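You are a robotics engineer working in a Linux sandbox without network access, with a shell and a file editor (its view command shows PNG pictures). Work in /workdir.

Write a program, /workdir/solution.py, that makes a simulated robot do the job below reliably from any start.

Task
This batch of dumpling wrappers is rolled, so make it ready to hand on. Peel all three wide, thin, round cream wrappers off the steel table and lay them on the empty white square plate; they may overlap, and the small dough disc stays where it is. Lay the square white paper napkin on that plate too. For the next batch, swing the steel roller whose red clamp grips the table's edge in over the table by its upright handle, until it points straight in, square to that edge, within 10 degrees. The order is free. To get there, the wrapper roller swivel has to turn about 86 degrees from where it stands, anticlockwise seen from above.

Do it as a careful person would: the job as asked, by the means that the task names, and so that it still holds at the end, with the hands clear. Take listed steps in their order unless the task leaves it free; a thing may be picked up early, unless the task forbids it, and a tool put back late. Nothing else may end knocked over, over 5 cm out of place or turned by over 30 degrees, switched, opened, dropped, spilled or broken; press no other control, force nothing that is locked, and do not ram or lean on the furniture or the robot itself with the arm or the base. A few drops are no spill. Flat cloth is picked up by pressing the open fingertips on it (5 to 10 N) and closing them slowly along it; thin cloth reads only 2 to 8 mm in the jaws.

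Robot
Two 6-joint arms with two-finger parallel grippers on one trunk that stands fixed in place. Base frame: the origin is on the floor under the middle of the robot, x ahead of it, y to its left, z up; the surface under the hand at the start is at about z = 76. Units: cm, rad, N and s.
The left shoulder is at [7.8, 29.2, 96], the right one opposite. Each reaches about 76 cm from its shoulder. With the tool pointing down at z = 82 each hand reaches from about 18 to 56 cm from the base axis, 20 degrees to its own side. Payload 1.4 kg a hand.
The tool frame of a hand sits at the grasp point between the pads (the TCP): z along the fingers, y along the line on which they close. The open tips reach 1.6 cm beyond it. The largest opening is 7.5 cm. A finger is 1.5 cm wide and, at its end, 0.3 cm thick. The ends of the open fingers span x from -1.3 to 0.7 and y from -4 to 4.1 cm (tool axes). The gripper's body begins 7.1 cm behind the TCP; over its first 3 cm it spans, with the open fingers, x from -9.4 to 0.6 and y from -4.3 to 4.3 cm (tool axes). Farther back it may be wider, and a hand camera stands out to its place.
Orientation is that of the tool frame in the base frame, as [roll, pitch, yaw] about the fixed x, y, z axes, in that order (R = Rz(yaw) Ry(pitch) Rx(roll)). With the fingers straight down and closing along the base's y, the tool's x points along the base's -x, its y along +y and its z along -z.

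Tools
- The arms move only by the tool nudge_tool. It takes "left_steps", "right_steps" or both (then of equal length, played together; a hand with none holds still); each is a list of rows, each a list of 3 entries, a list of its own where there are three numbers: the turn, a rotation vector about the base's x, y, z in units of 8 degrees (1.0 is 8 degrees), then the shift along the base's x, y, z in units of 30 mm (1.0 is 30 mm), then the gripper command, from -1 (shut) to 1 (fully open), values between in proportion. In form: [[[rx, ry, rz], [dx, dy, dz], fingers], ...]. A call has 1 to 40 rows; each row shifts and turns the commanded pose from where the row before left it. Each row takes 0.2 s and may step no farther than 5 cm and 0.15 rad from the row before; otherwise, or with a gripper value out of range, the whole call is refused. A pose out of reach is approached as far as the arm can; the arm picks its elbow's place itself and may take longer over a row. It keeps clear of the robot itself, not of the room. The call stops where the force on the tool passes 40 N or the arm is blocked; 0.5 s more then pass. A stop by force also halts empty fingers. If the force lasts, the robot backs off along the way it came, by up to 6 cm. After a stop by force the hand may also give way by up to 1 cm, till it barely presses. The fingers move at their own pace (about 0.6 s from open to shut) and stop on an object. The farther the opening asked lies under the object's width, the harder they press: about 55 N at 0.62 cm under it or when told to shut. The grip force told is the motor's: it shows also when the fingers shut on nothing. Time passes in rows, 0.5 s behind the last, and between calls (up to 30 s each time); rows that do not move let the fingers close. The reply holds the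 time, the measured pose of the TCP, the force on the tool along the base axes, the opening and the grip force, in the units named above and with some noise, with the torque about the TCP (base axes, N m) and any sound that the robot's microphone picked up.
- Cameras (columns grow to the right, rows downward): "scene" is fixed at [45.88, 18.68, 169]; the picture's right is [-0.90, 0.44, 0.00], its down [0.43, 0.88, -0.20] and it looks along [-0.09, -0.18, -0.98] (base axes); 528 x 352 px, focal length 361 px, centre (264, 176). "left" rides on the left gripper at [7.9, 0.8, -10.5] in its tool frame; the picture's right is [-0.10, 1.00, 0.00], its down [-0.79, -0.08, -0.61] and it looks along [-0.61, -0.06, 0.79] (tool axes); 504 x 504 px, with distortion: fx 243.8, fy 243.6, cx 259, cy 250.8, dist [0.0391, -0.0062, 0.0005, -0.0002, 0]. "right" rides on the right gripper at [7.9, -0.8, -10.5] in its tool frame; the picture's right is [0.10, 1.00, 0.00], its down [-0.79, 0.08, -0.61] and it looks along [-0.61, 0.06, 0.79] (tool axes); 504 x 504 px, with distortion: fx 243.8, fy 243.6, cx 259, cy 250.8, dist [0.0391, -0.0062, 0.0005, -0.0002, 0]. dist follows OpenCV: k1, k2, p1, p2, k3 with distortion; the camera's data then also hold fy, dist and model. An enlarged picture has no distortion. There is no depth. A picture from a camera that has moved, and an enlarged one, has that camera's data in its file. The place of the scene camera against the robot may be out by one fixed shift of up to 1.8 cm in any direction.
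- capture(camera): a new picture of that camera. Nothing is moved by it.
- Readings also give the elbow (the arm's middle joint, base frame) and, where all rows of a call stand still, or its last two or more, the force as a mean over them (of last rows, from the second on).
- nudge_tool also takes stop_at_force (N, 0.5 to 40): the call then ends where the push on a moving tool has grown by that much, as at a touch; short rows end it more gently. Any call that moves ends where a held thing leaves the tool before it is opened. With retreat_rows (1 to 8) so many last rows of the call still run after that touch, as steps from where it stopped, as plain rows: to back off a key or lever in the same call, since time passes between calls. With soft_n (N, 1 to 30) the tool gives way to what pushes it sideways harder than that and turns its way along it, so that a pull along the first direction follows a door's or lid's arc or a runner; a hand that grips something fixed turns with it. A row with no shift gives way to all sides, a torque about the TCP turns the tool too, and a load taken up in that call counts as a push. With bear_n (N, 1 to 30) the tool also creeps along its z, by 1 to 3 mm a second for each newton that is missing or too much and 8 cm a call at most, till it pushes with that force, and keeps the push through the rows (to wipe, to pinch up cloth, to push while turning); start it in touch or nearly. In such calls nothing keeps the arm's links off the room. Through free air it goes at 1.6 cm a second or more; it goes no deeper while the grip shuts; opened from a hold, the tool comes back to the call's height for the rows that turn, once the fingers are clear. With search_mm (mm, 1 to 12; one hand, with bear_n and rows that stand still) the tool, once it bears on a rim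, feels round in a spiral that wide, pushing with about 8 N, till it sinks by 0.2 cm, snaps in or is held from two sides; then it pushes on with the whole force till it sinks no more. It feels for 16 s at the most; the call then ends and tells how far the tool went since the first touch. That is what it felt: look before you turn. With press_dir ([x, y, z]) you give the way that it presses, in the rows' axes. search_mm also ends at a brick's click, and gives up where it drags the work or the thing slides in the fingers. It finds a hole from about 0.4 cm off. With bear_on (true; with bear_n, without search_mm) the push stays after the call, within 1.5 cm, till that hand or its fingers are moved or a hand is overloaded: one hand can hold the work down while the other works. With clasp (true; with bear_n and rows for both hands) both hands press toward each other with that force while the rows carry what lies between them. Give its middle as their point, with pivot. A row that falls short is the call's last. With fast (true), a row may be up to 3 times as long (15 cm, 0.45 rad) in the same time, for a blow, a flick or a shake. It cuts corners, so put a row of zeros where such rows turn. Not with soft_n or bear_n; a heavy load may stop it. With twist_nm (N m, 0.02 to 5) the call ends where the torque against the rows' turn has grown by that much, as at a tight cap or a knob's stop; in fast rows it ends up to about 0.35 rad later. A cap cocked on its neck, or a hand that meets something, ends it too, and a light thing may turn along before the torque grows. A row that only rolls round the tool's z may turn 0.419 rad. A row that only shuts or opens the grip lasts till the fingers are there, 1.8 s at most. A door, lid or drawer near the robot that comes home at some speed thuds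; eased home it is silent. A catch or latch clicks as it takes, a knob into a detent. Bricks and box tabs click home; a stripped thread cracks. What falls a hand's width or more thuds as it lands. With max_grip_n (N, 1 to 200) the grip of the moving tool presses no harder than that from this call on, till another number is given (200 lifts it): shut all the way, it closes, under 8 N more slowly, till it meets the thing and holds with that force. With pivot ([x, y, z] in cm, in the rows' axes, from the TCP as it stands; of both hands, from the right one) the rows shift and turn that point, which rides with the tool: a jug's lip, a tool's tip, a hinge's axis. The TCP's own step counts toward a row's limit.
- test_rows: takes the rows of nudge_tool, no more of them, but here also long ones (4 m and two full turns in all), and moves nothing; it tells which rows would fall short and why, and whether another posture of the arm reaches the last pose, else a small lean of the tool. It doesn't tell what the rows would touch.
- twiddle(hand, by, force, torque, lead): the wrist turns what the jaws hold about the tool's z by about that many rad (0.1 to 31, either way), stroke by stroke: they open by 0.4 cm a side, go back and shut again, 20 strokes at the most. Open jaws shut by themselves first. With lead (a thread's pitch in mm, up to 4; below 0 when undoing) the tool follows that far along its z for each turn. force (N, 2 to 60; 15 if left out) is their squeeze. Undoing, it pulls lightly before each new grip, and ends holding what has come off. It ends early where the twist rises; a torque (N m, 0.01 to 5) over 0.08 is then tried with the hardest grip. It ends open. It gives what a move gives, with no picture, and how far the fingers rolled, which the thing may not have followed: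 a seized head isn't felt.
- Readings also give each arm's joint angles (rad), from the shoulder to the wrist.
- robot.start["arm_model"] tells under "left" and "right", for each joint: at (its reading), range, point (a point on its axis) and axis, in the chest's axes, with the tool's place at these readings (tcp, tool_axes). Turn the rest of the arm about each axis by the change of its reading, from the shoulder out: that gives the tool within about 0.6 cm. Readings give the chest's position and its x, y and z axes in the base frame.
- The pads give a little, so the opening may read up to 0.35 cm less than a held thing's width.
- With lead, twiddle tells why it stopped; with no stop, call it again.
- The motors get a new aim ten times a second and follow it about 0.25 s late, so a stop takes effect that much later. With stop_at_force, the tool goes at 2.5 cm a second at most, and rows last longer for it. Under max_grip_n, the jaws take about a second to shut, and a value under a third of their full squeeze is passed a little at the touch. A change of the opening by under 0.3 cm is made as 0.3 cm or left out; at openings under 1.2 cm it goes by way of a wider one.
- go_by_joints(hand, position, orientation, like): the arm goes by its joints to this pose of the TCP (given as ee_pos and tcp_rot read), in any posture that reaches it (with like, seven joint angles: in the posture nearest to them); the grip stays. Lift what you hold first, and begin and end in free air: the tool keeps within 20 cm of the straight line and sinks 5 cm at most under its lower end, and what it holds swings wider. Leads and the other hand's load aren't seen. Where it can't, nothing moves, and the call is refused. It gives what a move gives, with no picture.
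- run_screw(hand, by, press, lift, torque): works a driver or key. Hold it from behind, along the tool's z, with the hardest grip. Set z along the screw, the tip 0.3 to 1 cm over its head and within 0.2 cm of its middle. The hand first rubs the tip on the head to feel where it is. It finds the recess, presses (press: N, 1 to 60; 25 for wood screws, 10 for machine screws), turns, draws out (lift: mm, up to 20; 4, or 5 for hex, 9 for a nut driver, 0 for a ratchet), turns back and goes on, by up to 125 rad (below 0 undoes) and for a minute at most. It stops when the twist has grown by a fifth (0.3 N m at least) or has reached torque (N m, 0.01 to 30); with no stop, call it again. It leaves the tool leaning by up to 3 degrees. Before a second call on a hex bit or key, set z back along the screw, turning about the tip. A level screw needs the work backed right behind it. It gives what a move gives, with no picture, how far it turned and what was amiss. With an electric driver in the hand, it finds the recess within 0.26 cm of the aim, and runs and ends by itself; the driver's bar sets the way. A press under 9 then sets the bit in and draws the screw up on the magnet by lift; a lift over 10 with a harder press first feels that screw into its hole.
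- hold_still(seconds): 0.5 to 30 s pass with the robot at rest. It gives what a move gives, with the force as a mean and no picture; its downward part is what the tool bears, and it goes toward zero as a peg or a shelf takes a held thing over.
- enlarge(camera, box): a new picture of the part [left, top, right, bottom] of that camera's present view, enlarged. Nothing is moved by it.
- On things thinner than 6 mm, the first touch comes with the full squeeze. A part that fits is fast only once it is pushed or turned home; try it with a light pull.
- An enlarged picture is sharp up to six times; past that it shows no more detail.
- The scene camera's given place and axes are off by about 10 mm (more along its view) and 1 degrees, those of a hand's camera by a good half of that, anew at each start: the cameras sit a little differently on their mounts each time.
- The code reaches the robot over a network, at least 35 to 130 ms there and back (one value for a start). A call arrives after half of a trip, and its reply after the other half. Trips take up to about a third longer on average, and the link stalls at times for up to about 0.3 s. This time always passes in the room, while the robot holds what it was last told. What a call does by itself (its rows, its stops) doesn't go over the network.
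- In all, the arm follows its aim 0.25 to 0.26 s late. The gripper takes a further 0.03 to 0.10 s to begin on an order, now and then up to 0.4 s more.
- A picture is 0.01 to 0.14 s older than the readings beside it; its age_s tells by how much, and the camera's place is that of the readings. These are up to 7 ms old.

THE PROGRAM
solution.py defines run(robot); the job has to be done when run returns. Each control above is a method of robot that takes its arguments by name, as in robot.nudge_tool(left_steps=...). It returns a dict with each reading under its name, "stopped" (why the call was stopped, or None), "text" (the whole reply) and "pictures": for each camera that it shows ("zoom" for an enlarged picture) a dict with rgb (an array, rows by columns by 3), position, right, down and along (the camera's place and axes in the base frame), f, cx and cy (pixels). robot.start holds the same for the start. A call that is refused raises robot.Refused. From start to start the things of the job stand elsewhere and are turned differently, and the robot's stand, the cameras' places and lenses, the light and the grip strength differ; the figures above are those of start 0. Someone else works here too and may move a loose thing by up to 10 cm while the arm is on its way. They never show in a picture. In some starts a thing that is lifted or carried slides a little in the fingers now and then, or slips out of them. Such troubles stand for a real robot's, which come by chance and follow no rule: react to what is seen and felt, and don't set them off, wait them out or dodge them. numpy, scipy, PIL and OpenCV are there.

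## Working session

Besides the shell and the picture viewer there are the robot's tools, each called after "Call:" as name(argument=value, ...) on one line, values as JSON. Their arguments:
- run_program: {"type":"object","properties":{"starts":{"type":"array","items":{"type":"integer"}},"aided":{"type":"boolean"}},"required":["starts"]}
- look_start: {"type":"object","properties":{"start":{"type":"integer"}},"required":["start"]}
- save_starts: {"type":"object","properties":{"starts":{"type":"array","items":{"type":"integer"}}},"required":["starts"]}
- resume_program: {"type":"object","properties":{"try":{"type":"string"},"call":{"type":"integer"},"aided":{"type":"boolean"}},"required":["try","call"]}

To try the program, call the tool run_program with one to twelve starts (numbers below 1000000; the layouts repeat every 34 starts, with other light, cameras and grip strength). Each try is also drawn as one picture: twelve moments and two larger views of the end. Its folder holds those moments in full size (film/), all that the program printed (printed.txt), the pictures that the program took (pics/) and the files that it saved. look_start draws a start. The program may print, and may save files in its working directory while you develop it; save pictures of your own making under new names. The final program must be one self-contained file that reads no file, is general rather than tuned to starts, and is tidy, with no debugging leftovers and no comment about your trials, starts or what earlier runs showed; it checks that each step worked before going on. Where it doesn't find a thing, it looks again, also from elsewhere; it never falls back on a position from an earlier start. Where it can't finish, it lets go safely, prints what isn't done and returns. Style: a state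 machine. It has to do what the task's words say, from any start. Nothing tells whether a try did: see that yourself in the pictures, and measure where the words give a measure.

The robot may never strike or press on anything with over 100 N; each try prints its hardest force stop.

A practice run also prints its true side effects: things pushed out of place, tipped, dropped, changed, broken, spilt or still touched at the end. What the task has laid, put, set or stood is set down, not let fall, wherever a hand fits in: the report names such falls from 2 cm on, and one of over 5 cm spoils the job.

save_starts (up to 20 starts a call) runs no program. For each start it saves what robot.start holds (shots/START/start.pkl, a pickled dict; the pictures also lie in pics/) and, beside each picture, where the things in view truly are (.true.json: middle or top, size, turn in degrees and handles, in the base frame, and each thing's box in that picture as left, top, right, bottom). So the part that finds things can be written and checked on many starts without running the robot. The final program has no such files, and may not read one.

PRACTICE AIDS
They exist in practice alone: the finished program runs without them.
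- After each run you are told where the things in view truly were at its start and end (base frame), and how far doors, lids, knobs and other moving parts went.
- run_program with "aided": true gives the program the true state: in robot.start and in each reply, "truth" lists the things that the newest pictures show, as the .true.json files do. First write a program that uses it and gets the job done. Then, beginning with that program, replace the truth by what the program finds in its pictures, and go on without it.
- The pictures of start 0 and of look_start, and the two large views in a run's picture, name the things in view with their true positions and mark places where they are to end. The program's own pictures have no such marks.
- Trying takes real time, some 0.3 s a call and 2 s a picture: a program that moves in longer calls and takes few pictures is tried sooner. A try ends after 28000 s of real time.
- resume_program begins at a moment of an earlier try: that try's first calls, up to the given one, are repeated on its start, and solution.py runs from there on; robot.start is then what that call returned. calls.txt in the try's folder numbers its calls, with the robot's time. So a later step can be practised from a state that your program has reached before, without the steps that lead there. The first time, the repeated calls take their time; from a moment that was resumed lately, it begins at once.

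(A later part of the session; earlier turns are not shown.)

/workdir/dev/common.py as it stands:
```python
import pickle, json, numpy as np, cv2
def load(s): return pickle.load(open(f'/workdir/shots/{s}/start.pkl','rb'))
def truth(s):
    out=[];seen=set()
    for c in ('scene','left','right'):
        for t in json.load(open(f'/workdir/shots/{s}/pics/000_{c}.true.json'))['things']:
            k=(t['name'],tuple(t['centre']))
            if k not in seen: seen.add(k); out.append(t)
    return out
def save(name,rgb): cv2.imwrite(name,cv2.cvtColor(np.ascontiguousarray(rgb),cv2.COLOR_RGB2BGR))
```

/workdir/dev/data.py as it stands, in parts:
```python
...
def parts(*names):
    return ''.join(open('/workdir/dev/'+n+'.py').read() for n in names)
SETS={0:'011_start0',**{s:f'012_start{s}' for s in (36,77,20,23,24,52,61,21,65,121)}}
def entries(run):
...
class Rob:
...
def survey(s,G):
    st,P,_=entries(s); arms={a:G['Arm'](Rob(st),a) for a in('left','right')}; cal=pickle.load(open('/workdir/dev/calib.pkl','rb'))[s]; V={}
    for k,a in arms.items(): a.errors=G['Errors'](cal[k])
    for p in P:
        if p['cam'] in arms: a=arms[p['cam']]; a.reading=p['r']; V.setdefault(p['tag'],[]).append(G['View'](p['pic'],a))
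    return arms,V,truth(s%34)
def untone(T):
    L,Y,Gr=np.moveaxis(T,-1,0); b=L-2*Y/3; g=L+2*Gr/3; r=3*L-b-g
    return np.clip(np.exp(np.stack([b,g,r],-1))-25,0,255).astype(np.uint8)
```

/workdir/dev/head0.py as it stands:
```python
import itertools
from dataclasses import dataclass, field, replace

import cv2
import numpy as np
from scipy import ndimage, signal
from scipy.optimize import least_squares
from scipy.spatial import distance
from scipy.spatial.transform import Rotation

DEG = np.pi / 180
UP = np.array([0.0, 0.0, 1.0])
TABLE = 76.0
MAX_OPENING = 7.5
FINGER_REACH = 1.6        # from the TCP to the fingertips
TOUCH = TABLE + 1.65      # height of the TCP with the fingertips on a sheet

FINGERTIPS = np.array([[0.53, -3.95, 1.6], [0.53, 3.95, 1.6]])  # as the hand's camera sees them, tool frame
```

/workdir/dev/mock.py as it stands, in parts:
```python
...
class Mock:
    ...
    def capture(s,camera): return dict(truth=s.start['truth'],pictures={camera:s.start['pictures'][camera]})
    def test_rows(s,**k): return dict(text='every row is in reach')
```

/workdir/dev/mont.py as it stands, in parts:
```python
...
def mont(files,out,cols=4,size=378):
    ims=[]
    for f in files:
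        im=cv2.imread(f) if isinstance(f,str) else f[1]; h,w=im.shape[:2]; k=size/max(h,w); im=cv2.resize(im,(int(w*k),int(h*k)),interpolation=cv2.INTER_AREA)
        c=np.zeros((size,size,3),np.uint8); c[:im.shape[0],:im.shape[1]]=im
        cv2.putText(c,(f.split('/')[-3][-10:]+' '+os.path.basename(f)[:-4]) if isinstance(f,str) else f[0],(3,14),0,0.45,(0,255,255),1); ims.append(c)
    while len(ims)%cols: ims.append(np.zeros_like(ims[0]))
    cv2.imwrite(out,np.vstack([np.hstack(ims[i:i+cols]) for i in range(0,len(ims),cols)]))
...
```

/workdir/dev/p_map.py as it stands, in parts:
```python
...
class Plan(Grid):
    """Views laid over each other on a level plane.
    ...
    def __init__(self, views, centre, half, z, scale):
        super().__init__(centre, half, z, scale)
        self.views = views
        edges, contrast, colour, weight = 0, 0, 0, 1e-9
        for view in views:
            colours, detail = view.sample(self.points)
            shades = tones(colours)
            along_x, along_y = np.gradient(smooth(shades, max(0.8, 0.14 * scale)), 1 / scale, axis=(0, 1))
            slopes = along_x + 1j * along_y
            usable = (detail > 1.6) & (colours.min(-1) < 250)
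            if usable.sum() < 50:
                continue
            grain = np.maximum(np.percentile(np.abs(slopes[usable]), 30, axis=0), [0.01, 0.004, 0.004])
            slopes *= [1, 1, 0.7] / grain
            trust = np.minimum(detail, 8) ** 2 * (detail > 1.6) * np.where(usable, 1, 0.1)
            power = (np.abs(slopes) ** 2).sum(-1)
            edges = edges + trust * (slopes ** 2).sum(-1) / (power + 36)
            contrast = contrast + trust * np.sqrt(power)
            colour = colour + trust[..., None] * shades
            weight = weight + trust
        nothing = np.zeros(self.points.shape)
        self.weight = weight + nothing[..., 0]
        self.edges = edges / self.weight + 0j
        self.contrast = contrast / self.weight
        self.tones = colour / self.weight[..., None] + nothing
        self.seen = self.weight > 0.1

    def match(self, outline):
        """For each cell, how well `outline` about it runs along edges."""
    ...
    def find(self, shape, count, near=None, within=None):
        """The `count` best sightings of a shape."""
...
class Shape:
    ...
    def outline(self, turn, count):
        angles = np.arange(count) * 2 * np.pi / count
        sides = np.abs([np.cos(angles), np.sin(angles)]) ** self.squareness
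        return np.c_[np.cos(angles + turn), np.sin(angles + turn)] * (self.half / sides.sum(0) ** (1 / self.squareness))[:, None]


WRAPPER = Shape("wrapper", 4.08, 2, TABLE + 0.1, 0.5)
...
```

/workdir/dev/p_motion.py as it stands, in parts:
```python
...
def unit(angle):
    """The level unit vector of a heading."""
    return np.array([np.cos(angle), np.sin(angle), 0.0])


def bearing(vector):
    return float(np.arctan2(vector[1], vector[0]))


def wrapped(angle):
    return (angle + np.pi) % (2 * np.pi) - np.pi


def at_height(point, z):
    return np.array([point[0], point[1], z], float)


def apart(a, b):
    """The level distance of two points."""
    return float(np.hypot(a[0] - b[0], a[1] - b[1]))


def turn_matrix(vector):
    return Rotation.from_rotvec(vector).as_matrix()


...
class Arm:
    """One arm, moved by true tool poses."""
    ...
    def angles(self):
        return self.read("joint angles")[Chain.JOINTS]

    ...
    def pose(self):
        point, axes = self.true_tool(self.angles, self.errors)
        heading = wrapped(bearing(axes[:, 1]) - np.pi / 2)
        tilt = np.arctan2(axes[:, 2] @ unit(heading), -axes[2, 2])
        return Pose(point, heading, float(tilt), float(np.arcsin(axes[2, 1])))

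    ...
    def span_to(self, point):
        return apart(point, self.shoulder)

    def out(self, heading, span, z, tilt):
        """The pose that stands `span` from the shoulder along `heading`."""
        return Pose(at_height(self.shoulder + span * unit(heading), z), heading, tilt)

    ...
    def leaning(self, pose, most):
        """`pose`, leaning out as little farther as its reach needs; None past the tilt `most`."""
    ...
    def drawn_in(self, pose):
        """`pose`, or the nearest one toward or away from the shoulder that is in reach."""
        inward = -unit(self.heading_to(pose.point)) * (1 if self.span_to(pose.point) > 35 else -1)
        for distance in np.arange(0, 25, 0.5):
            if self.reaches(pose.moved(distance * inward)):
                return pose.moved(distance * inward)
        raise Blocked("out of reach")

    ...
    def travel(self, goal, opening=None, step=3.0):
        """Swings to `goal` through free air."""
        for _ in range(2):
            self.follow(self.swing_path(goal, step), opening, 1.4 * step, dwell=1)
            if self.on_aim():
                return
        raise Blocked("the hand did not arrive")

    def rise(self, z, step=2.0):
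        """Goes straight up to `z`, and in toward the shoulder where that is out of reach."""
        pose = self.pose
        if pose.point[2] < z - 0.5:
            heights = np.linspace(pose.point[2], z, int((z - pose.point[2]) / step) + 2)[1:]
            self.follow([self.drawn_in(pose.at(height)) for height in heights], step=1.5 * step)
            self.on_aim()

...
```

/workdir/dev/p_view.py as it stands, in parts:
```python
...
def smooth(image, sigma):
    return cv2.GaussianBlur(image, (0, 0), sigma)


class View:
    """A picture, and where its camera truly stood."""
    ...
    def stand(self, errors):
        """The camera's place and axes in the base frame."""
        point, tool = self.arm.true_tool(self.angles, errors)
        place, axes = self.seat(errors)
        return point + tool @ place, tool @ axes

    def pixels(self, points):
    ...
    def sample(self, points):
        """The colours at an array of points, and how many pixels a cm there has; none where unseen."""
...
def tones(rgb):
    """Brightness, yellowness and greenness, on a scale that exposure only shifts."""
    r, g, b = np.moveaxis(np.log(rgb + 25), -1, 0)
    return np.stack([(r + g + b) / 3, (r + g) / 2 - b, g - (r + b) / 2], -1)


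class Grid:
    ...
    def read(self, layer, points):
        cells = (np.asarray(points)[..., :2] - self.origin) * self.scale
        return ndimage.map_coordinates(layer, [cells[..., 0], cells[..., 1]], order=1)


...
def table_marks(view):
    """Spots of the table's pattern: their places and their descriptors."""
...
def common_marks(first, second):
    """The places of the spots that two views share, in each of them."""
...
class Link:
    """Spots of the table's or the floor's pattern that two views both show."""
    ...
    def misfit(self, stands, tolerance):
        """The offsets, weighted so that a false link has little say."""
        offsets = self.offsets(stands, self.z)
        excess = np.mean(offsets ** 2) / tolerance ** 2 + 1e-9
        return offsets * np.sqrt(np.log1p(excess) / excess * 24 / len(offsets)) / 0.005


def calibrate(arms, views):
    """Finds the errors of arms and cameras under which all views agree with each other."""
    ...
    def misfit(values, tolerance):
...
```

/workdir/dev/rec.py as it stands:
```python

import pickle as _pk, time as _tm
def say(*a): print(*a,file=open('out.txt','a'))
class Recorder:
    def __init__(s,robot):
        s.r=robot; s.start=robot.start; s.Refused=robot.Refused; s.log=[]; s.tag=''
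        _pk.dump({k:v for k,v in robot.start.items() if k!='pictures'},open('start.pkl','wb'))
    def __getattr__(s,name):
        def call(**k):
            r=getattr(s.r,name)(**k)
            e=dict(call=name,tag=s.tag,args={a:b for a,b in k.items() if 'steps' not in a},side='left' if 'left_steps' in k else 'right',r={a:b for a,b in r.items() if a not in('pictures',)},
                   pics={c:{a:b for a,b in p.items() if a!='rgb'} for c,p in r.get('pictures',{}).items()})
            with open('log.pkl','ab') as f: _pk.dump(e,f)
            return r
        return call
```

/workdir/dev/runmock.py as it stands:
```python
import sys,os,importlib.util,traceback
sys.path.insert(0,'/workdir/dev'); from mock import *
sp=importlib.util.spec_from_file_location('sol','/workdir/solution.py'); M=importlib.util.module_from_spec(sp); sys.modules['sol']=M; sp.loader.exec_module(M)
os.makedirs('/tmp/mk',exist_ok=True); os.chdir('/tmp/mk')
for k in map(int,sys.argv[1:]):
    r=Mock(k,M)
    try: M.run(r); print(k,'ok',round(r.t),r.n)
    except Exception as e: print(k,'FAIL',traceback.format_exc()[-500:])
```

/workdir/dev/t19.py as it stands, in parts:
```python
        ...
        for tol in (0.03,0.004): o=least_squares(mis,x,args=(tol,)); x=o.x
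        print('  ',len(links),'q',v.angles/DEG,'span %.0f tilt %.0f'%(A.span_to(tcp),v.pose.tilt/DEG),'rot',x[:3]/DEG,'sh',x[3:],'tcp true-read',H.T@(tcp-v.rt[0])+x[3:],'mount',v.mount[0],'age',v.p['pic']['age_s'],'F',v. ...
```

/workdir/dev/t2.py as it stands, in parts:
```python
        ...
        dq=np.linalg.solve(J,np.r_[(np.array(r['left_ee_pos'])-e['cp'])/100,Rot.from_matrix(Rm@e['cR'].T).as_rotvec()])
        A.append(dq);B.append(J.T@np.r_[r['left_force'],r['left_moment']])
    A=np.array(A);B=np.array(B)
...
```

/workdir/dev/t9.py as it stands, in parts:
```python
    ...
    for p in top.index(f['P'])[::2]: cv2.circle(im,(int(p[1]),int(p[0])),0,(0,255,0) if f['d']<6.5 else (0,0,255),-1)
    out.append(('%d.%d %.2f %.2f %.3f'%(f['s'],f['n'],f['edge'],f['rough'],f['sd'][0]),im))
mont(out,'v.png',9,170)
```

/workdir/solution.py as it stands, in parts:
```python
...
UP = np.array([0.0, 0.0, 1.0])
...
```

```bash
cd /workdir/dev; cat > e9.py <<'E'
def sweep(arm):
    o=arm.outward
    return [arm.leaning(arm.out(o*h*DEG,sp,z,t*DEG),50*DEG) for h,sp,z,t in ((-35,27,101,6),(0,24,101,2),(35,26,103,10),(68,27,101,4),(55,42,100,20),(22,43,103,26),(-5,44,100,20),(-30,44,102,28))]
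def run(robot):
    robot=Recorder(robot); A=Arm(robot,'left')
    R=Arm(robot,'right'); R.rise(98); R.travel(R.out(-40*DEG,25,100,8*DEG),7.5)
    robot.tag='survey'; A.rise(98)
    for p in sweep(A): A.travel(p,7.5,step=3.5); robot.capture(camera=A.side)
    def shot(tag): robot.tag=tag; robot.capture(camera='left')
    def wait(t): A.reading=robot.hold_still(seconds=t)
    h=-12*DEG
    A.travel(A.out(h,41,88,2*DEG)); shot('near')
    g=A.drawn_in(A.out(h,62,88,28*DEG)); sp=A.span_to(g.point)
    A.travel(g); shot('far'); wait(0.5); shot('+0.5'); wait(1); shot('+1.5'); wait(4); shot('+5.5')
    for d in (2,4,7,11,7,4,2,0): A.travel(A.out(h,sp-d,88,28*DEG),step=1.5); shot('in %d'%d)
    A.travel(A.out(h-12*DEG,sp,88,28*DEG),step=1.5); shot('side')
    A.travel(A.drawn_in(A.out(h,62,88,40*DEG)),step=1.5); shot('tilt40')
    A.travel(A.drawn_in(A.out(h,62,88,12*DEG)),step=1.5); shot('tilt12')
E
cat head0.py p_motion.py rec.py e9.py > ../solution.py; sed -i 's/    def test_rows/    def hold_still(s,seconds): return dict(s.r,text="",stopped=None,t=s.t,pictures={})\n    def test_rows/' mock.py; python3 runmock.py 20
```

```text
20 ok 41 22
```

Call:
run_program(starts=[20], aided=true)

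```text
start 20: the program ran to its end; ended at 55 s after 51 calls; force stops 0; side effects: none; picture: runs/013_start20/film.png
truly, at the start (base frame, cm): finished dumpling wrapper middle [59.0, 26.0, 76.1], its own corners [[56.2, 28.9, 76.1], [56.2, 23.3, 76.1], [61.9, 23.0, 76.1], [61.8, 28.7, 76.1]], 100% lying open; plate of wrappers middle [48.4, 10.8, 77.0], turned 6.0 degrees; finished dumpling wrapper middle [47.0, 26.0, 76.1], its own corners [[44.1, 28.9, 76.1], [44.2, 23.2, 76.1], [50.0, 23.0, 76.1], [49.9, 28.9, 76.1]], 100% lying open; finished dumpling wrapper middle [65.0, 14.0, 76.1], its own corners [[62.2, 17.0, 76.1], [61.9, 11.1, 76.1], [68.1, 11.5, 76.1], [68.0, 16.8, 76.1]], 100% lying open; paper napkin middle [65.0, -3.0, 76.1], its own corners [[58.9, 0.5, 76.0], [60.9, -8.7, 76.0], [70.5, -6.9, 76.0], [68.7, 2.4, 76.1]], 100% lying open; wrapper roller swivel middle [37.6, -17.1, 78.1], turned to 0.0 degrees (shut 0.0, open 360.0); wrapper roller middle [39.0, -30.6, 78.0], turned to 0.0 degrees (shut 0.0, open 360.0); wrapper roller handle middle [40.8, -43.0, 81.7], turned to -0.0 degrees (shut 0.0, open 30.0); dough disc middle [45.0, -9.0, 76.5]
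truly, at the end (base frame, cm): finished dumpling wrapper middle [59.0, 26.0, 76.1], its own corners [[56.2, 28.9, 76.1], [56.2, 23.3, 76.1], [61.9, 23.0, 76.1], [61.8, 28.7, 76.1]], 100% lying open; plate of wrappers middle [48.4, 10.8, 77.0], turned 6.0 degrees; finished dumpling wrapper middle [47.0, 26.0, 76.1], its own corners [[44.1, 28.9, 76.1], [44.2, 23.2, 76.1], [50.0, 23.0, 76.1], [49.9, 28.9, 76.1]], 100% lying open; finished dumpling wrapper middle [65.0, 14.0, 76.1], its own corners [[62.2, 17.0, 76.1], [61.9, 11.1, 76.1], [68.1, 11.5, 76.1], [68.0, 16.8, 76.1]], 100% lying open; paper napkin middle [65.0, -3.0, 76.1], its own corners [[58.9, 0.5, 76.0], [60.9, -8.7, 76.0], [70.5, -6.9, 76.0], [68.7, 2.4, 76.1]], 100% lying open; wrapper roller swivel middle [37.6, -17.1, 78.1], turned to 0.0 degrees (shut 0.0, open 360.0); wrapper roller handle middle [40.8, -43.0, 81.7], turned to -0.0 degrees (shut 0.0, open 30.0); dough piece middle [77.0, 15.8, 77.1]; dough piece middle [72.9, 4.9, 77.2]; dough piece middle [78.3, 18.7, 77.2]; dough piece middle [80.0, 15.0, 77.2]; dough piece middle [78.2, 4.6, 77.2]; dough piece middle [80.3, 7.1, 77.3]; wrapper roller middle [39.0, -30.6, 78.0], turned to 0.0 degrees (shut 0.0, open 360.0); dough disc middle [45.0, -9.0, 76.5]; dough piece middle [82.9, 6.0, 77.1]
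truly, parts that move: wrapper roller swivel turns from 0 (shut) to 360 (open) degrees: 0 at the start, 0 to 0 on the way, 0 at the end; wrapper roller turns from 0 (shut) to 360 (open) degrees: 0 at the start, 0 to 0 on the way, 0 at the end; wrapper roller handle turns from 0 (shut) to 30 (open) degrees: -0 at the start, -0 to -0 on the way, -0 at the end
```

```bash
cd /workdir/dev; cat > t20.py <<'E'
from data import *
import sys
exec(parts('head0','p_motion','p_view','p_map'))
np.set_printoptions(precision=1,suppress=True,linewidth=220)
st,P,_=entries(sys.argv[1]); A=Arm(Rob(st),'left'); V=[]
for p in P:
    if p['cam']=='left': A.reading=p['r']; v=View(p['pic'],A); v.p=p; V.append(v)
calibrate([A],V[:8]); print(A.errors.joints/DEG,A.errors.shift)
marks={v:f for v in V if (f:=table_marks(v))}
ref=V[:8]
for v in V[8:]:
    A.reading=v.p['r']; v.position,v.axes=v.stand(A.errors); pose=A.pose; marks[v]=table_marks(v)
    links=[Link((u,v),pl) for u in ref if (pl:=common_marks(marks[u],marks[v]))]
    H=turn_matrix(pose.heading*UP); tcp=pose.point
    def mis(x,tol):
        S={u:(u.position,u.axes) for u in V}; Q=turn_matrix(H@x[:3]); S[v]=(tcp+H@x[3:]+Q@(v.position-tcp),Q@v.axes)
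        return np.concatenate([x[:3]/0.2,x[3:]/5]+[l.misfit(S,tol) for l in links])
    x=np.zeros(6)
    for tol in (0.03,0.004): o=least_squares(mis,x,args=(tol,)); x=o.x
    print('%7s'%v.p['tag'],len(links),'q',v.angles[1:4]/DEG,'span %.0f tilt %.0f'%(A.span_to(tcp),pose.tilt/DEG),'rot',x[:3]/DEG,'sh',x[3:],'F',v.p['r']['left_force'],v.p['r']['left_moment'], 'elbow',np.array(v.p['r']['left_elbow']))
E
python3 t20.py 013_start20
```

```text
[ 0.   0.3 -2.3 -2.8 -0.2  2.5] [-1.3  1.6 -0.5]
   near 4 q [41.2 70.7 65.8] span 42 tilt 7 rot [-0.1 -0.3 -0.1] sh [-0.2  0.1 -0.2] F [-2.4, 0.0, 0.0] [0.0, 0.0, 0.09] elbow [ 25.   26.  115.9]
    far 1 q [64.4 30.9 58.7] span 58 tilt 31 rot [-0.8 -5.2 -1.3] sh [1.4 0.3 2.8] F [4.1, -1.1, 0.1] [0.05, 0.09, -0.04] elbow [ 31.3  24.7 107.4]
   +0.5 2 q [64.5 30.9 57.6] span 58 tilt 32 rot [ 0.  -0.1 -0.2] sh [-0.5  0.  -0.4] F [9.1, -1.1, 1.8] [0.04, 0.1, 0.0] elbow [ 31.3  24.7 107.4]
   +1.5 1 q [64.5 30.9 57.6] span 58 tilt 32 rot [ 0.1  0.5 -0. ] sh [-0.5  0.  -0.2] F [8.8, -1.8, 1.3] [0.03, 0.09, 0.0] elbow [ 31.3  24.7 107.4]
   +5.5 2 q [64.4 31.  57.6] span 58 tilt 32 rot [ 0.1  0.2 -0.2] sh [-0.5 -0.  -0.3] F [7.8, -2.0, 1.7] [0.04, 0.11, -0.02] elbow [ 31.3  24.7 107.4]
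   in 2 2 q [53.5 51.1 46.3] span 57 tilt 34 rot [ 1.4 -1.1  1.7] sh [-2.5 -0.3 -3.6] F [-5.9, 1.2, -1.9] [-0.03, -0.1, -0.02] elbow [ 28.7  25.2 111.7]
   in 4 2 q [47.4 61.2 42. ] span 55 tilt 34 rot [-0.3 -0.2 -0.2] sh [-0.4  0.1 -0.2] F [3.5, 0.0, -0.9] [0.0, 0.07, -0.03] elbow [ 27.   25.5 113.9]
   in 7 2 q [39.5 74.  36.7] span 52 tilt 35 rot [-0.4 -0.5 -0.4] sh [-0.4  0.2 -0.3] F [7.7, -1.1, -0.1] [0.01, 0.06, -0.02] elbow [ 24.4  26.1 116.4]
  in 11 3 q [30.  88.9 31. ] span 48 tilt 35 rot [-0.1 -0.2  0.3] sh [-0.5  0.1 -0.2] F [3.2, -1.7, 0.3] [0.0, 0.05, -0.05] elbow [ 20.9  26.8 118.9]
   in 7 3 q [39.9 74.9 37.1] span 52 tilt 33 rot [-0.1 -0.2 -0.2] sh [-0.5  0.1 -0. ] F [-3.8, 0.6, 0.5] [-0.02, -0.04, 0.04] elbow [ 24.5  26.1 116.3]
   in 4 2 q [47.5 62.2 42.3] span 54 tilt 33 rot [0.5 0.5 0.5] sh [-0.4 -0.1  0.1] F [-4.7, 0.7, -0.7] [-0.03, -0.05, -0.02] elbow [ 27.   25.5 113.8]
   in 2 1 q [54.3 49.6 48. ] span 56 tilt 33 rot [ 0.   0.3 -0.1] sh [-0.3  0.1 -0.1] F [-5.5, 2.6, -0.6] [-0.02, -0.05, -0.01] elbow [ 28.9  25.1 111.4]
   in 0 1 q [65.9 30.  58.5] span 58 tilt 30 rot [-0.6 -5.  -0.6] sh [1.  0.2 2.7] F [8.5, -1.1, 2.1] [0.01, 0.08, -0.03] elbow [ 31.5  24.6 106.8]
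   side 2 q [65.1 30.  57.3] span 58 tilt 32 rot [ 1.3 -0.   0.6] sh [-0.9 -0.2 -0.2] F [-5.8, 3.1, -1.6] [-0.01, 0.02, -0.02] elbow [ 29.7  19.4 107.1]
 tilt40 1 q [60.5 44.2 36.5] span 62 tilt 44 rot [-0.4  1.2 -0. ] sh [-0.2 -0.2  0. ] F [-9.9, 1.4, -1.0] [-0.02, 0.03, 0.05] elbow [ 30.4  24.7 109. ]
 tilt12 4 q [64.8 28.8 75.5] span 51 tilt 16 rot [ 0.2 -0.5 -0.3] sh [-0.7 -0.1 -0.3] F [11.0, -2.4, 1.5] [0.07, 0.07, 0.08] elbow [ 31.3  24.6 107.2]
```

```bash
cd /workdir/dev
cat > t21.py <<'E'
from data import *; from mont import mont
exec(parts('head0','p_motion','p_view','p_map'))
ims=[]
for s in (0,20,52,121):
    arms,V,T=survey(s,globals()); piv=np.array([t['pivot'] for t in T if 'swivel' in t['name']][0]); H=np.array([t['centre'] for t in T if 'handle' in t['name']][0])
    best=sorted(V['survey'],key=lambda v:-min(v.sample(np.array([[H+[0,0,4]]]))[1][0,0],v.sample(np.array([[H-[0,0,4]]]))[1][0,0]))[:2]+V['handle']
    for v in best:
        u=v.pixels(H); im=cv2.getRectSubPix(v.rgb,(180,180),tuple(map(float,u))); ims.append((str(s),cv2.resize(np.clip(im*1.3,0,255).astype(np.uint8)[...,::-1],(360,360),interpolation=cv2.INTER_CUBIC)))
    pl=Plan(V['survey'],(piv+H)/2,22,78,8); ims.append((str(s),untone(pl.tones)))
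mont(ims,'v.png',5,300)
E
python3 t21.py
```

```text
(no output)
```

View /workdir/dev/v.png

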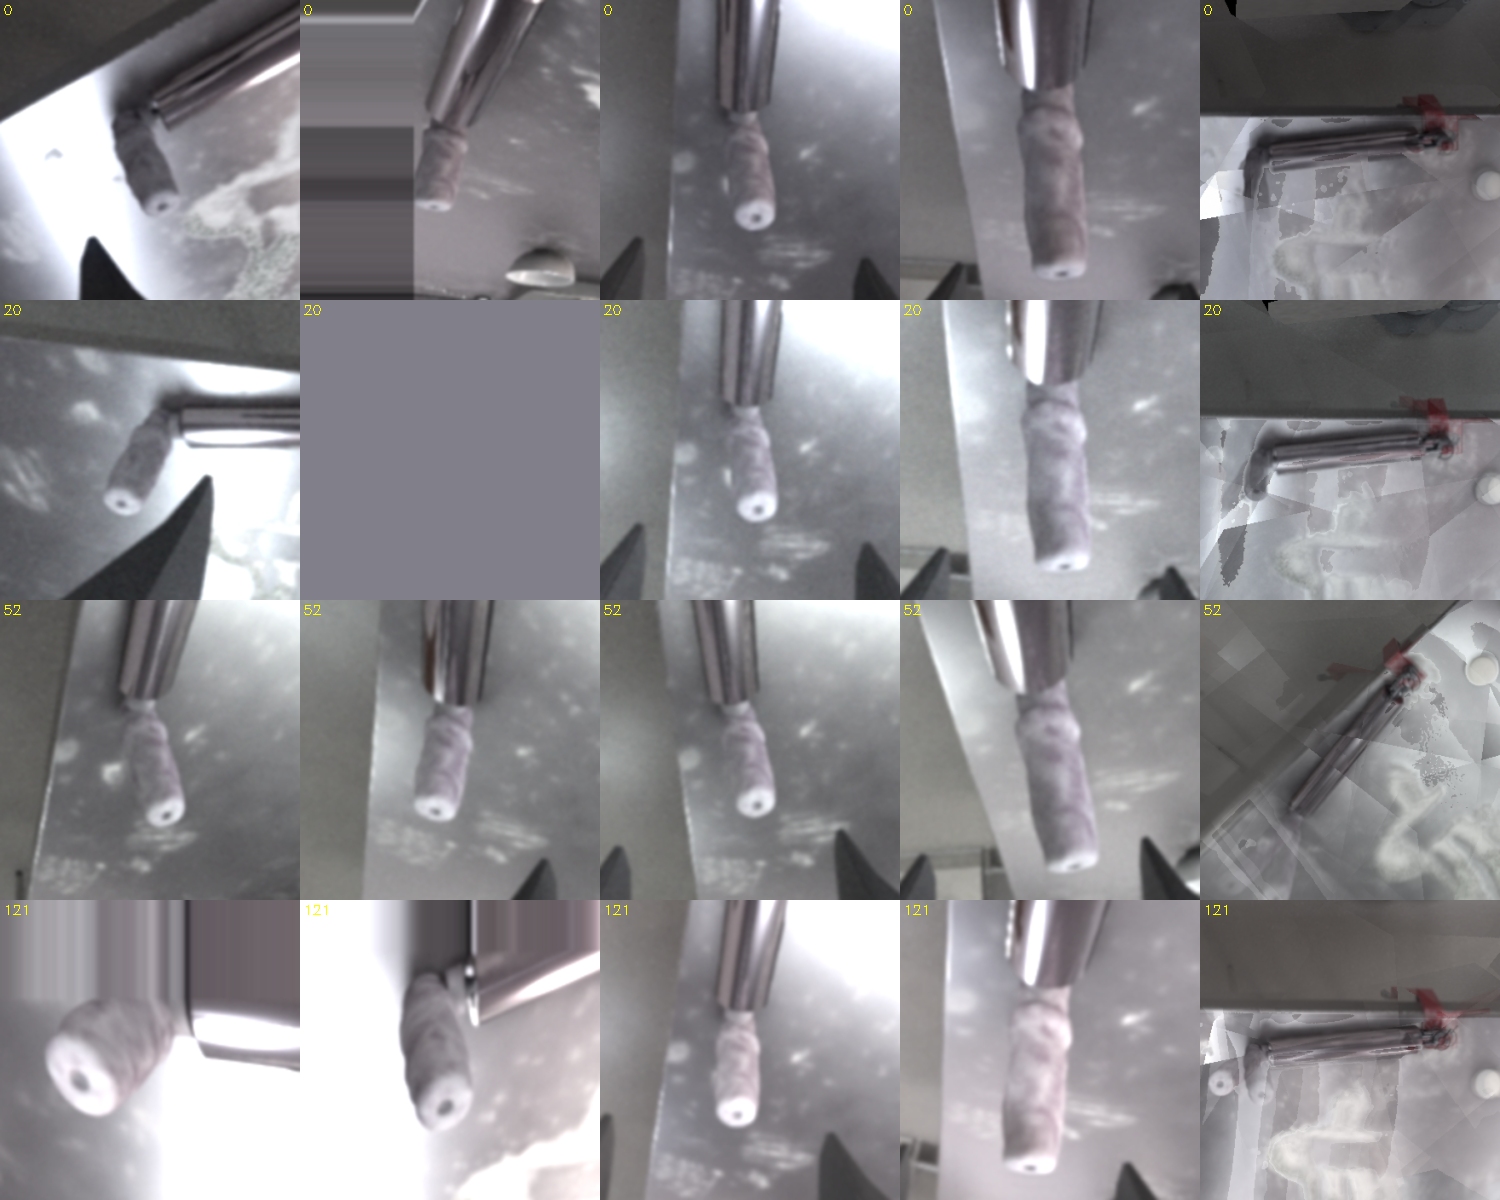

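```bash
cd /workdir/dev; cat > p_roller.py <<'E'


@dataclass
class Edge:
    """The table's near edge: a point on it, and the heading that points straight in."""
    point: np.ndarray
    inward: float

    def depth(self, points):
        """How far in from the edge points lie."""
        return (np.asarray(points)[..., :2] - self.point[:2]) @ unit(self.inward)[:2]


@dataclass
class Roller:
    pivot: np.ndarray
    heading: float
    length: float = ROLLER_LENGTH

    def handle(self, heading=None):
        return at_height(self.pivot + self.length * unit(self.heading if heading is None else heading), HANDLE_GRIP)


def find_clamp(plan):
    """The middle of the largest red patch, or None."""
    red = smooth(-plan.tones[..., 2] + 1.5 * plan.tones[..., 1] / 3 * 0 + (plan.tones[..., 1] / 2 - plan.tones[..., 2] / 1) * 0, 0.3 * plan.scale)
    return red


def line_support(plan, points, headings, along, across):
    """The edge clearness along strips that run from each point toward each heading."""
    forward = np.exp(1j * headings)[None, :, None, None]
    spots = points[:, None, None, None] + forward * (along[:, None] + 1j * across)
    edges = plan.read(plan.edges, np.stack([spots.real, spots.imag], -1))
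    return (edges * np.conj((1j * forward) ** 2)).real.mean((2, 3))
E
cat > t22.py <<'E'
from data import *; from mont import mont
exec(parts('head0','p_motion','p_view','p_map'))
np.set_printoptions(precision=2,suppress=True,linewidth=220)
ims=[]
for s in (0,20,52,121):
    arms,V,T=survey(s,globals()); piv=np.array([t['pivot'] for t in T if 'swivel' in t['name']][0]); H=np.array([t['centre'] for t in T if 'handle' in t['name']][0])
    for z in (85,85.5,86,86.5,87,87.5):
        pl=Plan(V['survey']+V['handle'][:1],H,5,z,12); ims.append((f'{s} {z}',cv2.resize(untone(pl.tones),(200,200))))
    pl=Plan(V['survey'],piv,10,76.5,8); L,Y,G=np.moveaxis(pl.tones,-1,0); red=Y*0.5-G*1.0; red-=np.median(red)
    ims.append((str(s),cv2.resize(untone(pl.tones),(200,200)))); ims.append(('%.2f'%red.max(),cv2.resize(cv2.cvtColor(np.clip(red*600,0,255).astype(np.uint8),cv2.COLOR_GRAY2BGR),(200,200))))
mont(ims,'v.png',8,200)
E
python3 t22.py
```

```text
(no output)
```

View /workdir/dev/v.png

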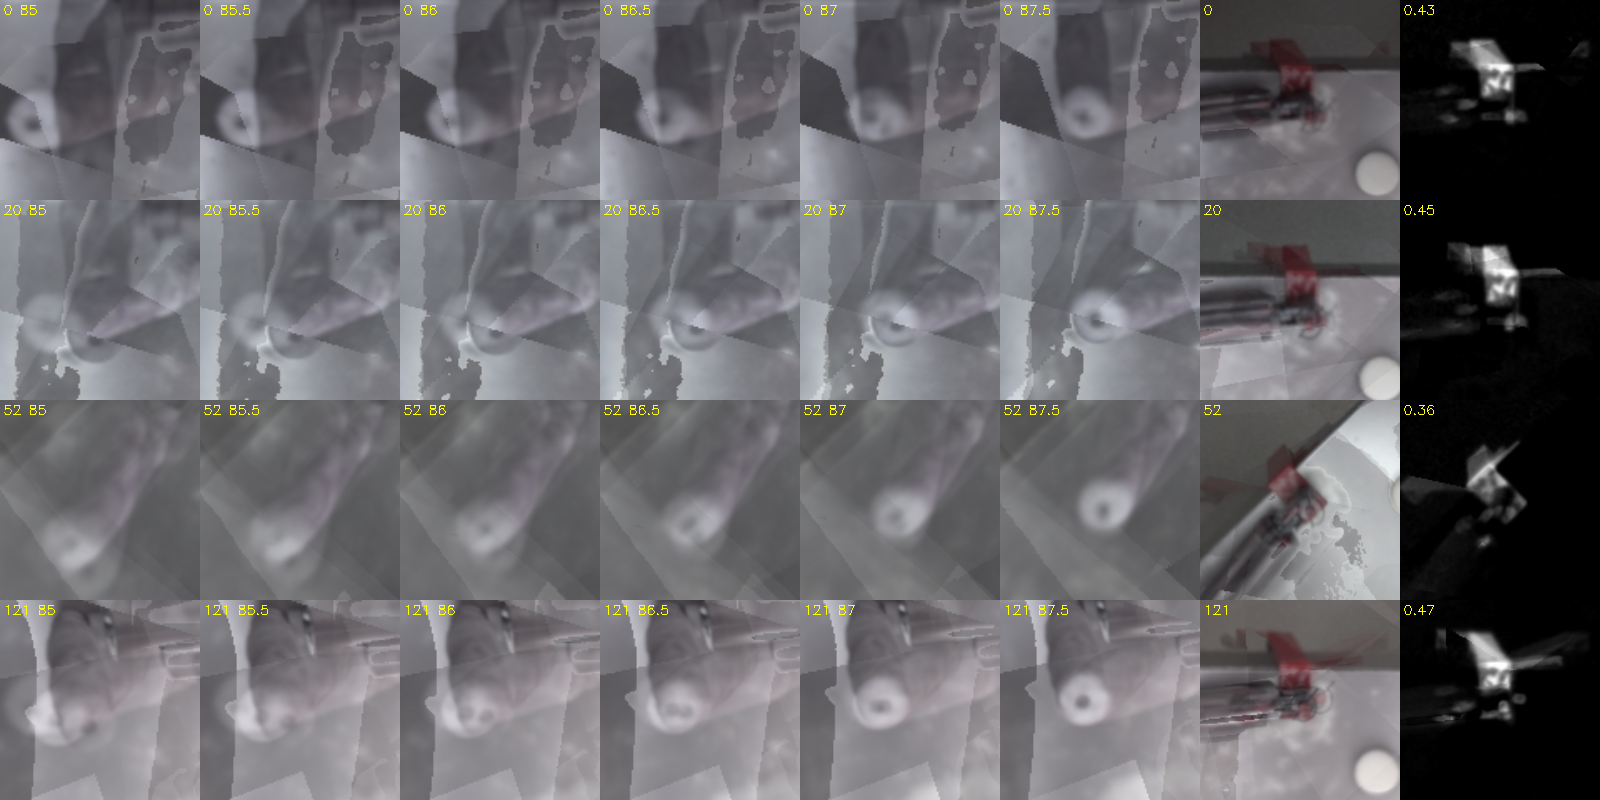

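```bash
cd /workdir/dev; cat > p_roller.py <<'E'


@dataclass
class Edge:
    """The table's near edge: the point of it that the clamp grips, and the heading straight in."""
    point: np.ndarray
    inward: float

    def depth(self, points):
        """How far in from the edge points lie."""
        return (np.asarray(points)[..., :2] - self.point[:2]) @ unit(self.inward)[:2]


@dataclass
class Roller:
    pivot: np.ndarray
    heading: float

    def handle(self, heading):
        return at_height(self.pivot + ROLLER_LENGTH * unit(heading), HANDLE_GRIP)


def best_strip(plan, point, headings, asides, along, across):
    """Of the strips that run past `point`, the one with the clearest edges along it.

    Gives that clearness, its heading and its point beside `point`.
    """
    forward = np.exp(1j * headings)[:, None, None, None]
    spots = complex(*point[:2]) + forward * (along[:, None] + 1j * (asides[:, None, None] + across))
    edges = plan.read(plan.edges, np.stack([spots.real, spots.imag], -1))
    clearness = (edges * np.conj((1j * forward) ** 2)).real.mean((2, 3))
    i, j = np.unravel_index(clearness.argmax(), clearness.shape)
    return clearness[i, j], headings[i], point + asides[j] * unit(headings[i] + np.pi / 2)


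def find_edge(plan):
    """The table's edge where the red clamp grips it, or None."""
    red = plan.tones[..., 1] / 2 - plan.tones[..., 2]
    red = smooth(np.where(plan.weight > 10, red - np.median(red[plan.seen]), 0), 0.8 * plan.scale)
    for _ in range(3):
        peak = plan.points[np.unravel_index(red.argmax(), red.shape)]
        around = np.linalg.norm(plan.points - peak, axis=-1) < 5
        if red.max() < 0.1:
            return None
        clamp = plan.points[around & (red > 0.6 * red.max())].mean(0)
        clearness, heading, point = best_strip(plan, clamp, np.arange(0, 180, 0.4) * DEG, np.arange(-3, 3, 0.2),
                                               np.arange(-40.0, 41), np.zeros(1))
        if clearness > 0.35:
            inward = heading + np.pi / 2
            return Edge(point, wrapped(inward if point @ unit(inward) > 0 else inward + np.pi))
        red[around] = 0
    return None


def find_roller(views, edge):
    """The roller, as the strip of long edges that runs out from the clamp; or None."""
    pivot = at_height(edge.point + PIVOT_INSET * unit(edge.inward), TABLE + 2)
    plan = Plan(views, pivot, 28, TABLE + 2, 4)
    strip = np.arange(6.0, 24), np.arange(-1.8, 1.9, 0.3)
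    _, heading, _ = best_strip(plan, pivot, edge.inward + np.arange(-95, 95) * DEG, np.zeros(1), *strip)
    clearness, heading, point = best_strip(plan, pivot, heading + np.arange(-5, 5, 0.25) * DEG,
                                           np.arange(-0.8, 0.9, 0.2), *strip)
    return Roller(point, heading), clearness
E
cat >> head0.py <<'E'
PIVOT_INSET = 3.3         # from the table's edge to the roller's swivel
ROLLER_LENGTH = 27.2      # from the swivel to the handle
HANDLE_GRIP = TABLE + 7
E
cat > t23.py <<'E'
from data import *; from mont import mont
exec(parts('head0','p_motion','p_view','p_map','p_roller'))
np.set_printoptions(precision=1,suppress=True,linewidth=220)
for s in SETS:
    arms,V,T=survey(s,globals()); piv=np.array([t['pivot'] for t in T if 'swivel' in t['name']][0]); h=[t for t in T if t['name']=='wrapper roller'][0]; a0=bearing(np.array(h['centre'])-piv)
    pl=Plan(V['survey'],(42,0),np.array([48,90]),76.1,4); e=find_edge(pl); r,c=find_roller(V['survey'],e); H=turn_matrix(e.inward*UP)
    dd=pl.find(WRAPPER,3); off=np.mean([f.centre-min((t['centre'] for t in T if 'dumpling' in t['name']),key=lambda c:apart(c,f.centre)) for f in dd],0)
    print(s,'inward %.1f'%(e.inward/DEG),'piv-edge',(H.T@(piv+off-e.point))[:2],'pivot err',(H.T@(r.pivot-piv-off))[:2],'head err %.1f turn %.1f c %.2f'%((r.heading-a0)/DEG,(e.inward-r.heading)/DEG,c),'handle err',(H.T@(r.handle(r.heading)-off-piv-27.2*unit(a0)))[:2])
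E
python3 t23.py
```

```text
0 inward 0.0 piv-edge [2.8 1.1] pivot err [-0.3 -1.2] head err -2.7 turn 87.0 c 0.66 handle err [-1.6 -1.3]
36 inward 0.4 piv-edge [2.5 1.2] pivot err [ 0.2 -1.3] head err 1.2 turn 83.5 c 0.72 handle err [ 0.8 -1.2]
77 inward 0.0 piv-edge [2.8 1.1] pivot err [-0.3 -1.2] head err 0.8 turn 83.5 c 0.76 handle err [ 0.1 -1.2]
20 inward -0.4 piv-edge [3.1 0.9] pivot err [-0.6 -0.9] head err -2.9 turn 86.8 c 0.66 handle err [-2.  -1.1]
23 inward 44.8 piv-edge [2.7 0.4] pivot err [ 0.2 -0.4] head err -1.8 turn 85.5 c 0.72 handle err [-0.7 -0.5]
24 inward 44.8 piv-edge [3.1 0.5] pivot err [ 0.  -0.5] head err -2.8 turn 86.5 c 0.61 handle err [-1.3 -0.7]
52 inward 44.4 piv-edge [3.1 0.4] pivot err [-0.  -0.4] head err -2.4 turn 85.8 c 0.61 handle err [-1.2 -0.5]
61 inward 44.4 piv-edge [2.6 0.6] pivot err [-0.1 -0.6] head err -1.2 turn 84.5 c 0.69 handle err [-0.6 -0.7]
21 inward 0.0 piv-edge [2.7 0.8] pivot err [-0.2 -0.9] head err 1.5 turn 82.8 c 0.61 handle err [ 0.5 -0.8]
65 inward 0.0 piv-edge [2.7 0.9] pivot err [-0.2 -1. ] head err 1.0 turn 83.2 c 0.68 handle err [ 0.3 -0.9]
121 inward -0.4 piv-edge [2.8 1.1] pivot err [-0.3 -1.1] head err -3.9 turn 87.8 c 0.68 handle err [-2.1 -1.3]
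```

```bash
cd /workdir/dev; cat >> p_roller.py <<'E'


def find_cap(views, near):
    """The top of the handle, a pale ring round a dark hole; or None."""
    plan = Plan(views, near, 6, HANDLE_TOP, 10)
    bright = smooth(plan.tones[..., 0], 1.2)
    ring = np.min([plan.read(bright, plan.points + 0.8 * unit(angle)) for angle in np.arange(0, 360, 30) * DEG], 0)
    rim = ndimage.maximum_filter(plan.match(CAP.outline(0, 120)), 3)
    score = np.clip(ring - bright, 0, 0.1) * 10 * rim
    return plan.points[np.unravel_index(score.argmax(), score.shape)], score.max(), np.max(score * (np.linalg.norm(plan.points - plan.points[np.unravel_index(score.argmax(), score.shape)], axis=-1) > 1))
E
cat >> head0.py <<'E'
HANDLE_TOP = TABLE + 11.5
E
sed -i 's/^PLATE = Shape.*/&\nCAP = Shape("cap", 1.25, 2, HANDLE_TOP, 0.2)/' p_map.py
cat > t24.py <<'E'
from data import *; from mont import mont
exec(parts('head0','p_motion','p_view','p_map','p_roller'))
np.set_printoptions(precision=1,suppress=True,linewidth=220)
for s in SETS:
    arms,V,T=survey(s,globals()); piv=np.array([t['pivot'] for t in T if 'swivel' in t['name']][0]); h=[t for t in T if t['name']=='wrapper roller'][0]; a0=bearing(np.array(h['centre'])-piv)
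    hd=np.array([t['handles'][0] for t in T if 'handles' in t][0])
    pl=Plan(V['survey'],(42,20),np.array([48,60]),76.1,4); H=turn_matrix(a0*UP)
    dd=pl.find(WRAPPER,3); off=np.mean([f.centre-min((t['centre'] for t in T if 'dumpling' in t['name']),key=lambda c:apart(c,f.centre)) for f in dd],0)
    print(s,'a0 %.1f'%(a0/DEG),'hd',(H.T@(hd-piv))[:2],end=' ')
    for vs in (V['survey'],V.get('handle',[])[:1],V['survey']+V.get('handle',[])[:1]):
        if vs: c,sc,s2=find_cap(vs,hd); print('|',(H.T@(c-off-piv))[:2],'%.2f %.2f'%(sc,s2),end=' ')
    print()
E
python3 t24.py
```

```text
0 a0 -84.3 hd [27.2  0.1] | [27.8  1.2] 0.21 0.04 | [28.1  0.9] 0.63 0.01 | [28.   1.1] 0.46 0.04 
36 a0 -84.3 hd [27.2  0.1] | [27.9  1.6] 0.45 0.06 | [28.   1.4] 0.64 0.01 | [27.8  1.5] 0.51 0.04 
77 a0 -84.3 hd [27.2  0.1] | [27.4  1. ] 0.42 0.03 | [27.3  0.9] 0.63 0.02 | [27.4  1. ] 0.46 0.01 
20 a0 -84.3 hd [27.2  0.1] | [26.6 -4.4] 0.04 0.03 | [27.5  0.3] 0.56 0.01 | [27.5  0.4] 0.48 0.02 
23 a0 -38.9 hd [27.2  0. ] | [28.1  1. ] 0.36 0.04 | [28.1  1. ] 0.36 0.04 
24 a0 -38.9 hd [27.2 -0.1] | [27.9  0.5] 0.57 0.03 | [27.4  0.3] 0.64 0.02 | [27.7  0.5] 0.42 0.02 
52 a0 -38.9 hd [27.2 -0.1] | [27.7  0.2] 0.54 0.02 | [27.5  0. ] 0.59 0.02 | [27.6  0.1] 0.53 0.02 
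61 a0 -38.9 hd [27.2  0. ] | [27.9  1.1] 0.09 0.01 | [27.9  1.1] 0.09 0.01 
21 a0 -84.3 hd [27.2  0.1] | [27.6  1.1] 0.26 0.09 | [27.7  1.2] 0.56 0.02 | [27.7  1.2] 0.37 0.04 
65 a0 -84.3 hd [27.2  0.1] | [27.7  1.3] 0.26 0.06 | [28.2  1.2] 0.58 0.04 | [27.8  1.5] 0.32 0.04 
121 a0 -84.3 hd [27.2  0.1] | [28.   0.7] 0.34 0.12 | [28.   0.6] 0.64 0.02 | [27.8  0.6] 0.41 0.05 
```

```bash
cd /workdir/dev
cat > t25.py <<'E'
from data import *
src=parts('head0','p_motion','p_view','p_map','p_roller').replace('power + 36','power + KN**2').replace('max(0.8, 0.14 * scale)','SG*scale')
exec(src)
np.set_printoptions(precision=2,suppress=True,linewidth=220)
D={s:survey(s,globals()) for s in SETS}
for KN,SG in ((6,.2),(3.5,.2),(6,.3),(3.5,.3),(2.5,.25)):
    tr=[];fa=[]
    for s,(arms,V,T) in D.items():
        c=np.array([t['centre'] for t in T if 'napkin' in t['name']][0])
        pl=Plan(V['survey'],(45,10),np.array([45,75]),76.1,4); e=find_edge(pl)
        for f in pl.find(NAPKIN,60):
            if e.depth(f.centre)<4 or f.seen<0.8: continue
            (tr if apart(f.centre,c)<2 else fa).append((f.edge,f.weakest,f.rough))
    tr=np.array(tr); fa=np.array(fa); best=[]
    for w in itertools.product((0,.5,1),(1,),(-.5,-1,-1.5,-2,-3)):
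        a,b=tr@w,fa@w; best.append((round((a.min()-b.max())/a.std(),2),w,round(a.min(),2),round(b.max(),2)))
    print(KN,SG,len(tr),'true',tr.min(0),tr.max(0),sorted(best)[-3:])
E
python3 t25.py 2>&1 | sed 's/np.float64//g'
```

```text
6 0.2 11 true [0.3  0.14 0.02] [0.53 0.38 0.06] [((2.14), (0, 1, -1.5), (0.1), (-0.04)), ((2.58), (0, 1, -3), (0.06), (-0.13)), ((2.58), (0, 1, -2), (0.09), (-0.09))]
3.5 0.2 11 true [0.45 0.25 0.05] [0.68 0.51 0.13] [((2.25), (0, 1, -2), (0.11), (-0.08)), ((2.35), (0, 1, -3), (0.01), (-0.21)), ((2.38), (0.5, 1, -3), (0.26), (0.01))]
6 0.3 11 true [0.31 0.16 0.02] [0.5  0.35 0.06] [((2.63), (0.5, 1, -3), (0.23), (0.02)), ((2.86), (0, 1, -2), (0.1), (-0.06)), ((3.55), (0, 1, -3), (0.07), (-0.14))]
3.5 0.3 11 true [0.46 0.28 0.05] [0.67 0.48 0.13] [((3.6), (0, 1, -2), (0.14), (-0.11)), ((3.72), (0, 1, -3), (0.05), (-0.28)), ((3.82), (0.5, 1, -3), (0.31), (-0.04))]
2.5 0.25 11 true [0.53 0.34 0.08] [0.74 0.58 0.19] [((2.3), (0.5, 1, -2), (0.4), (0.15)), ((2.41), (1, 1, -3), (0.55), (0.22)), ((2.58), (0.5, 1, -3), (0.28), (-0.03))]
```

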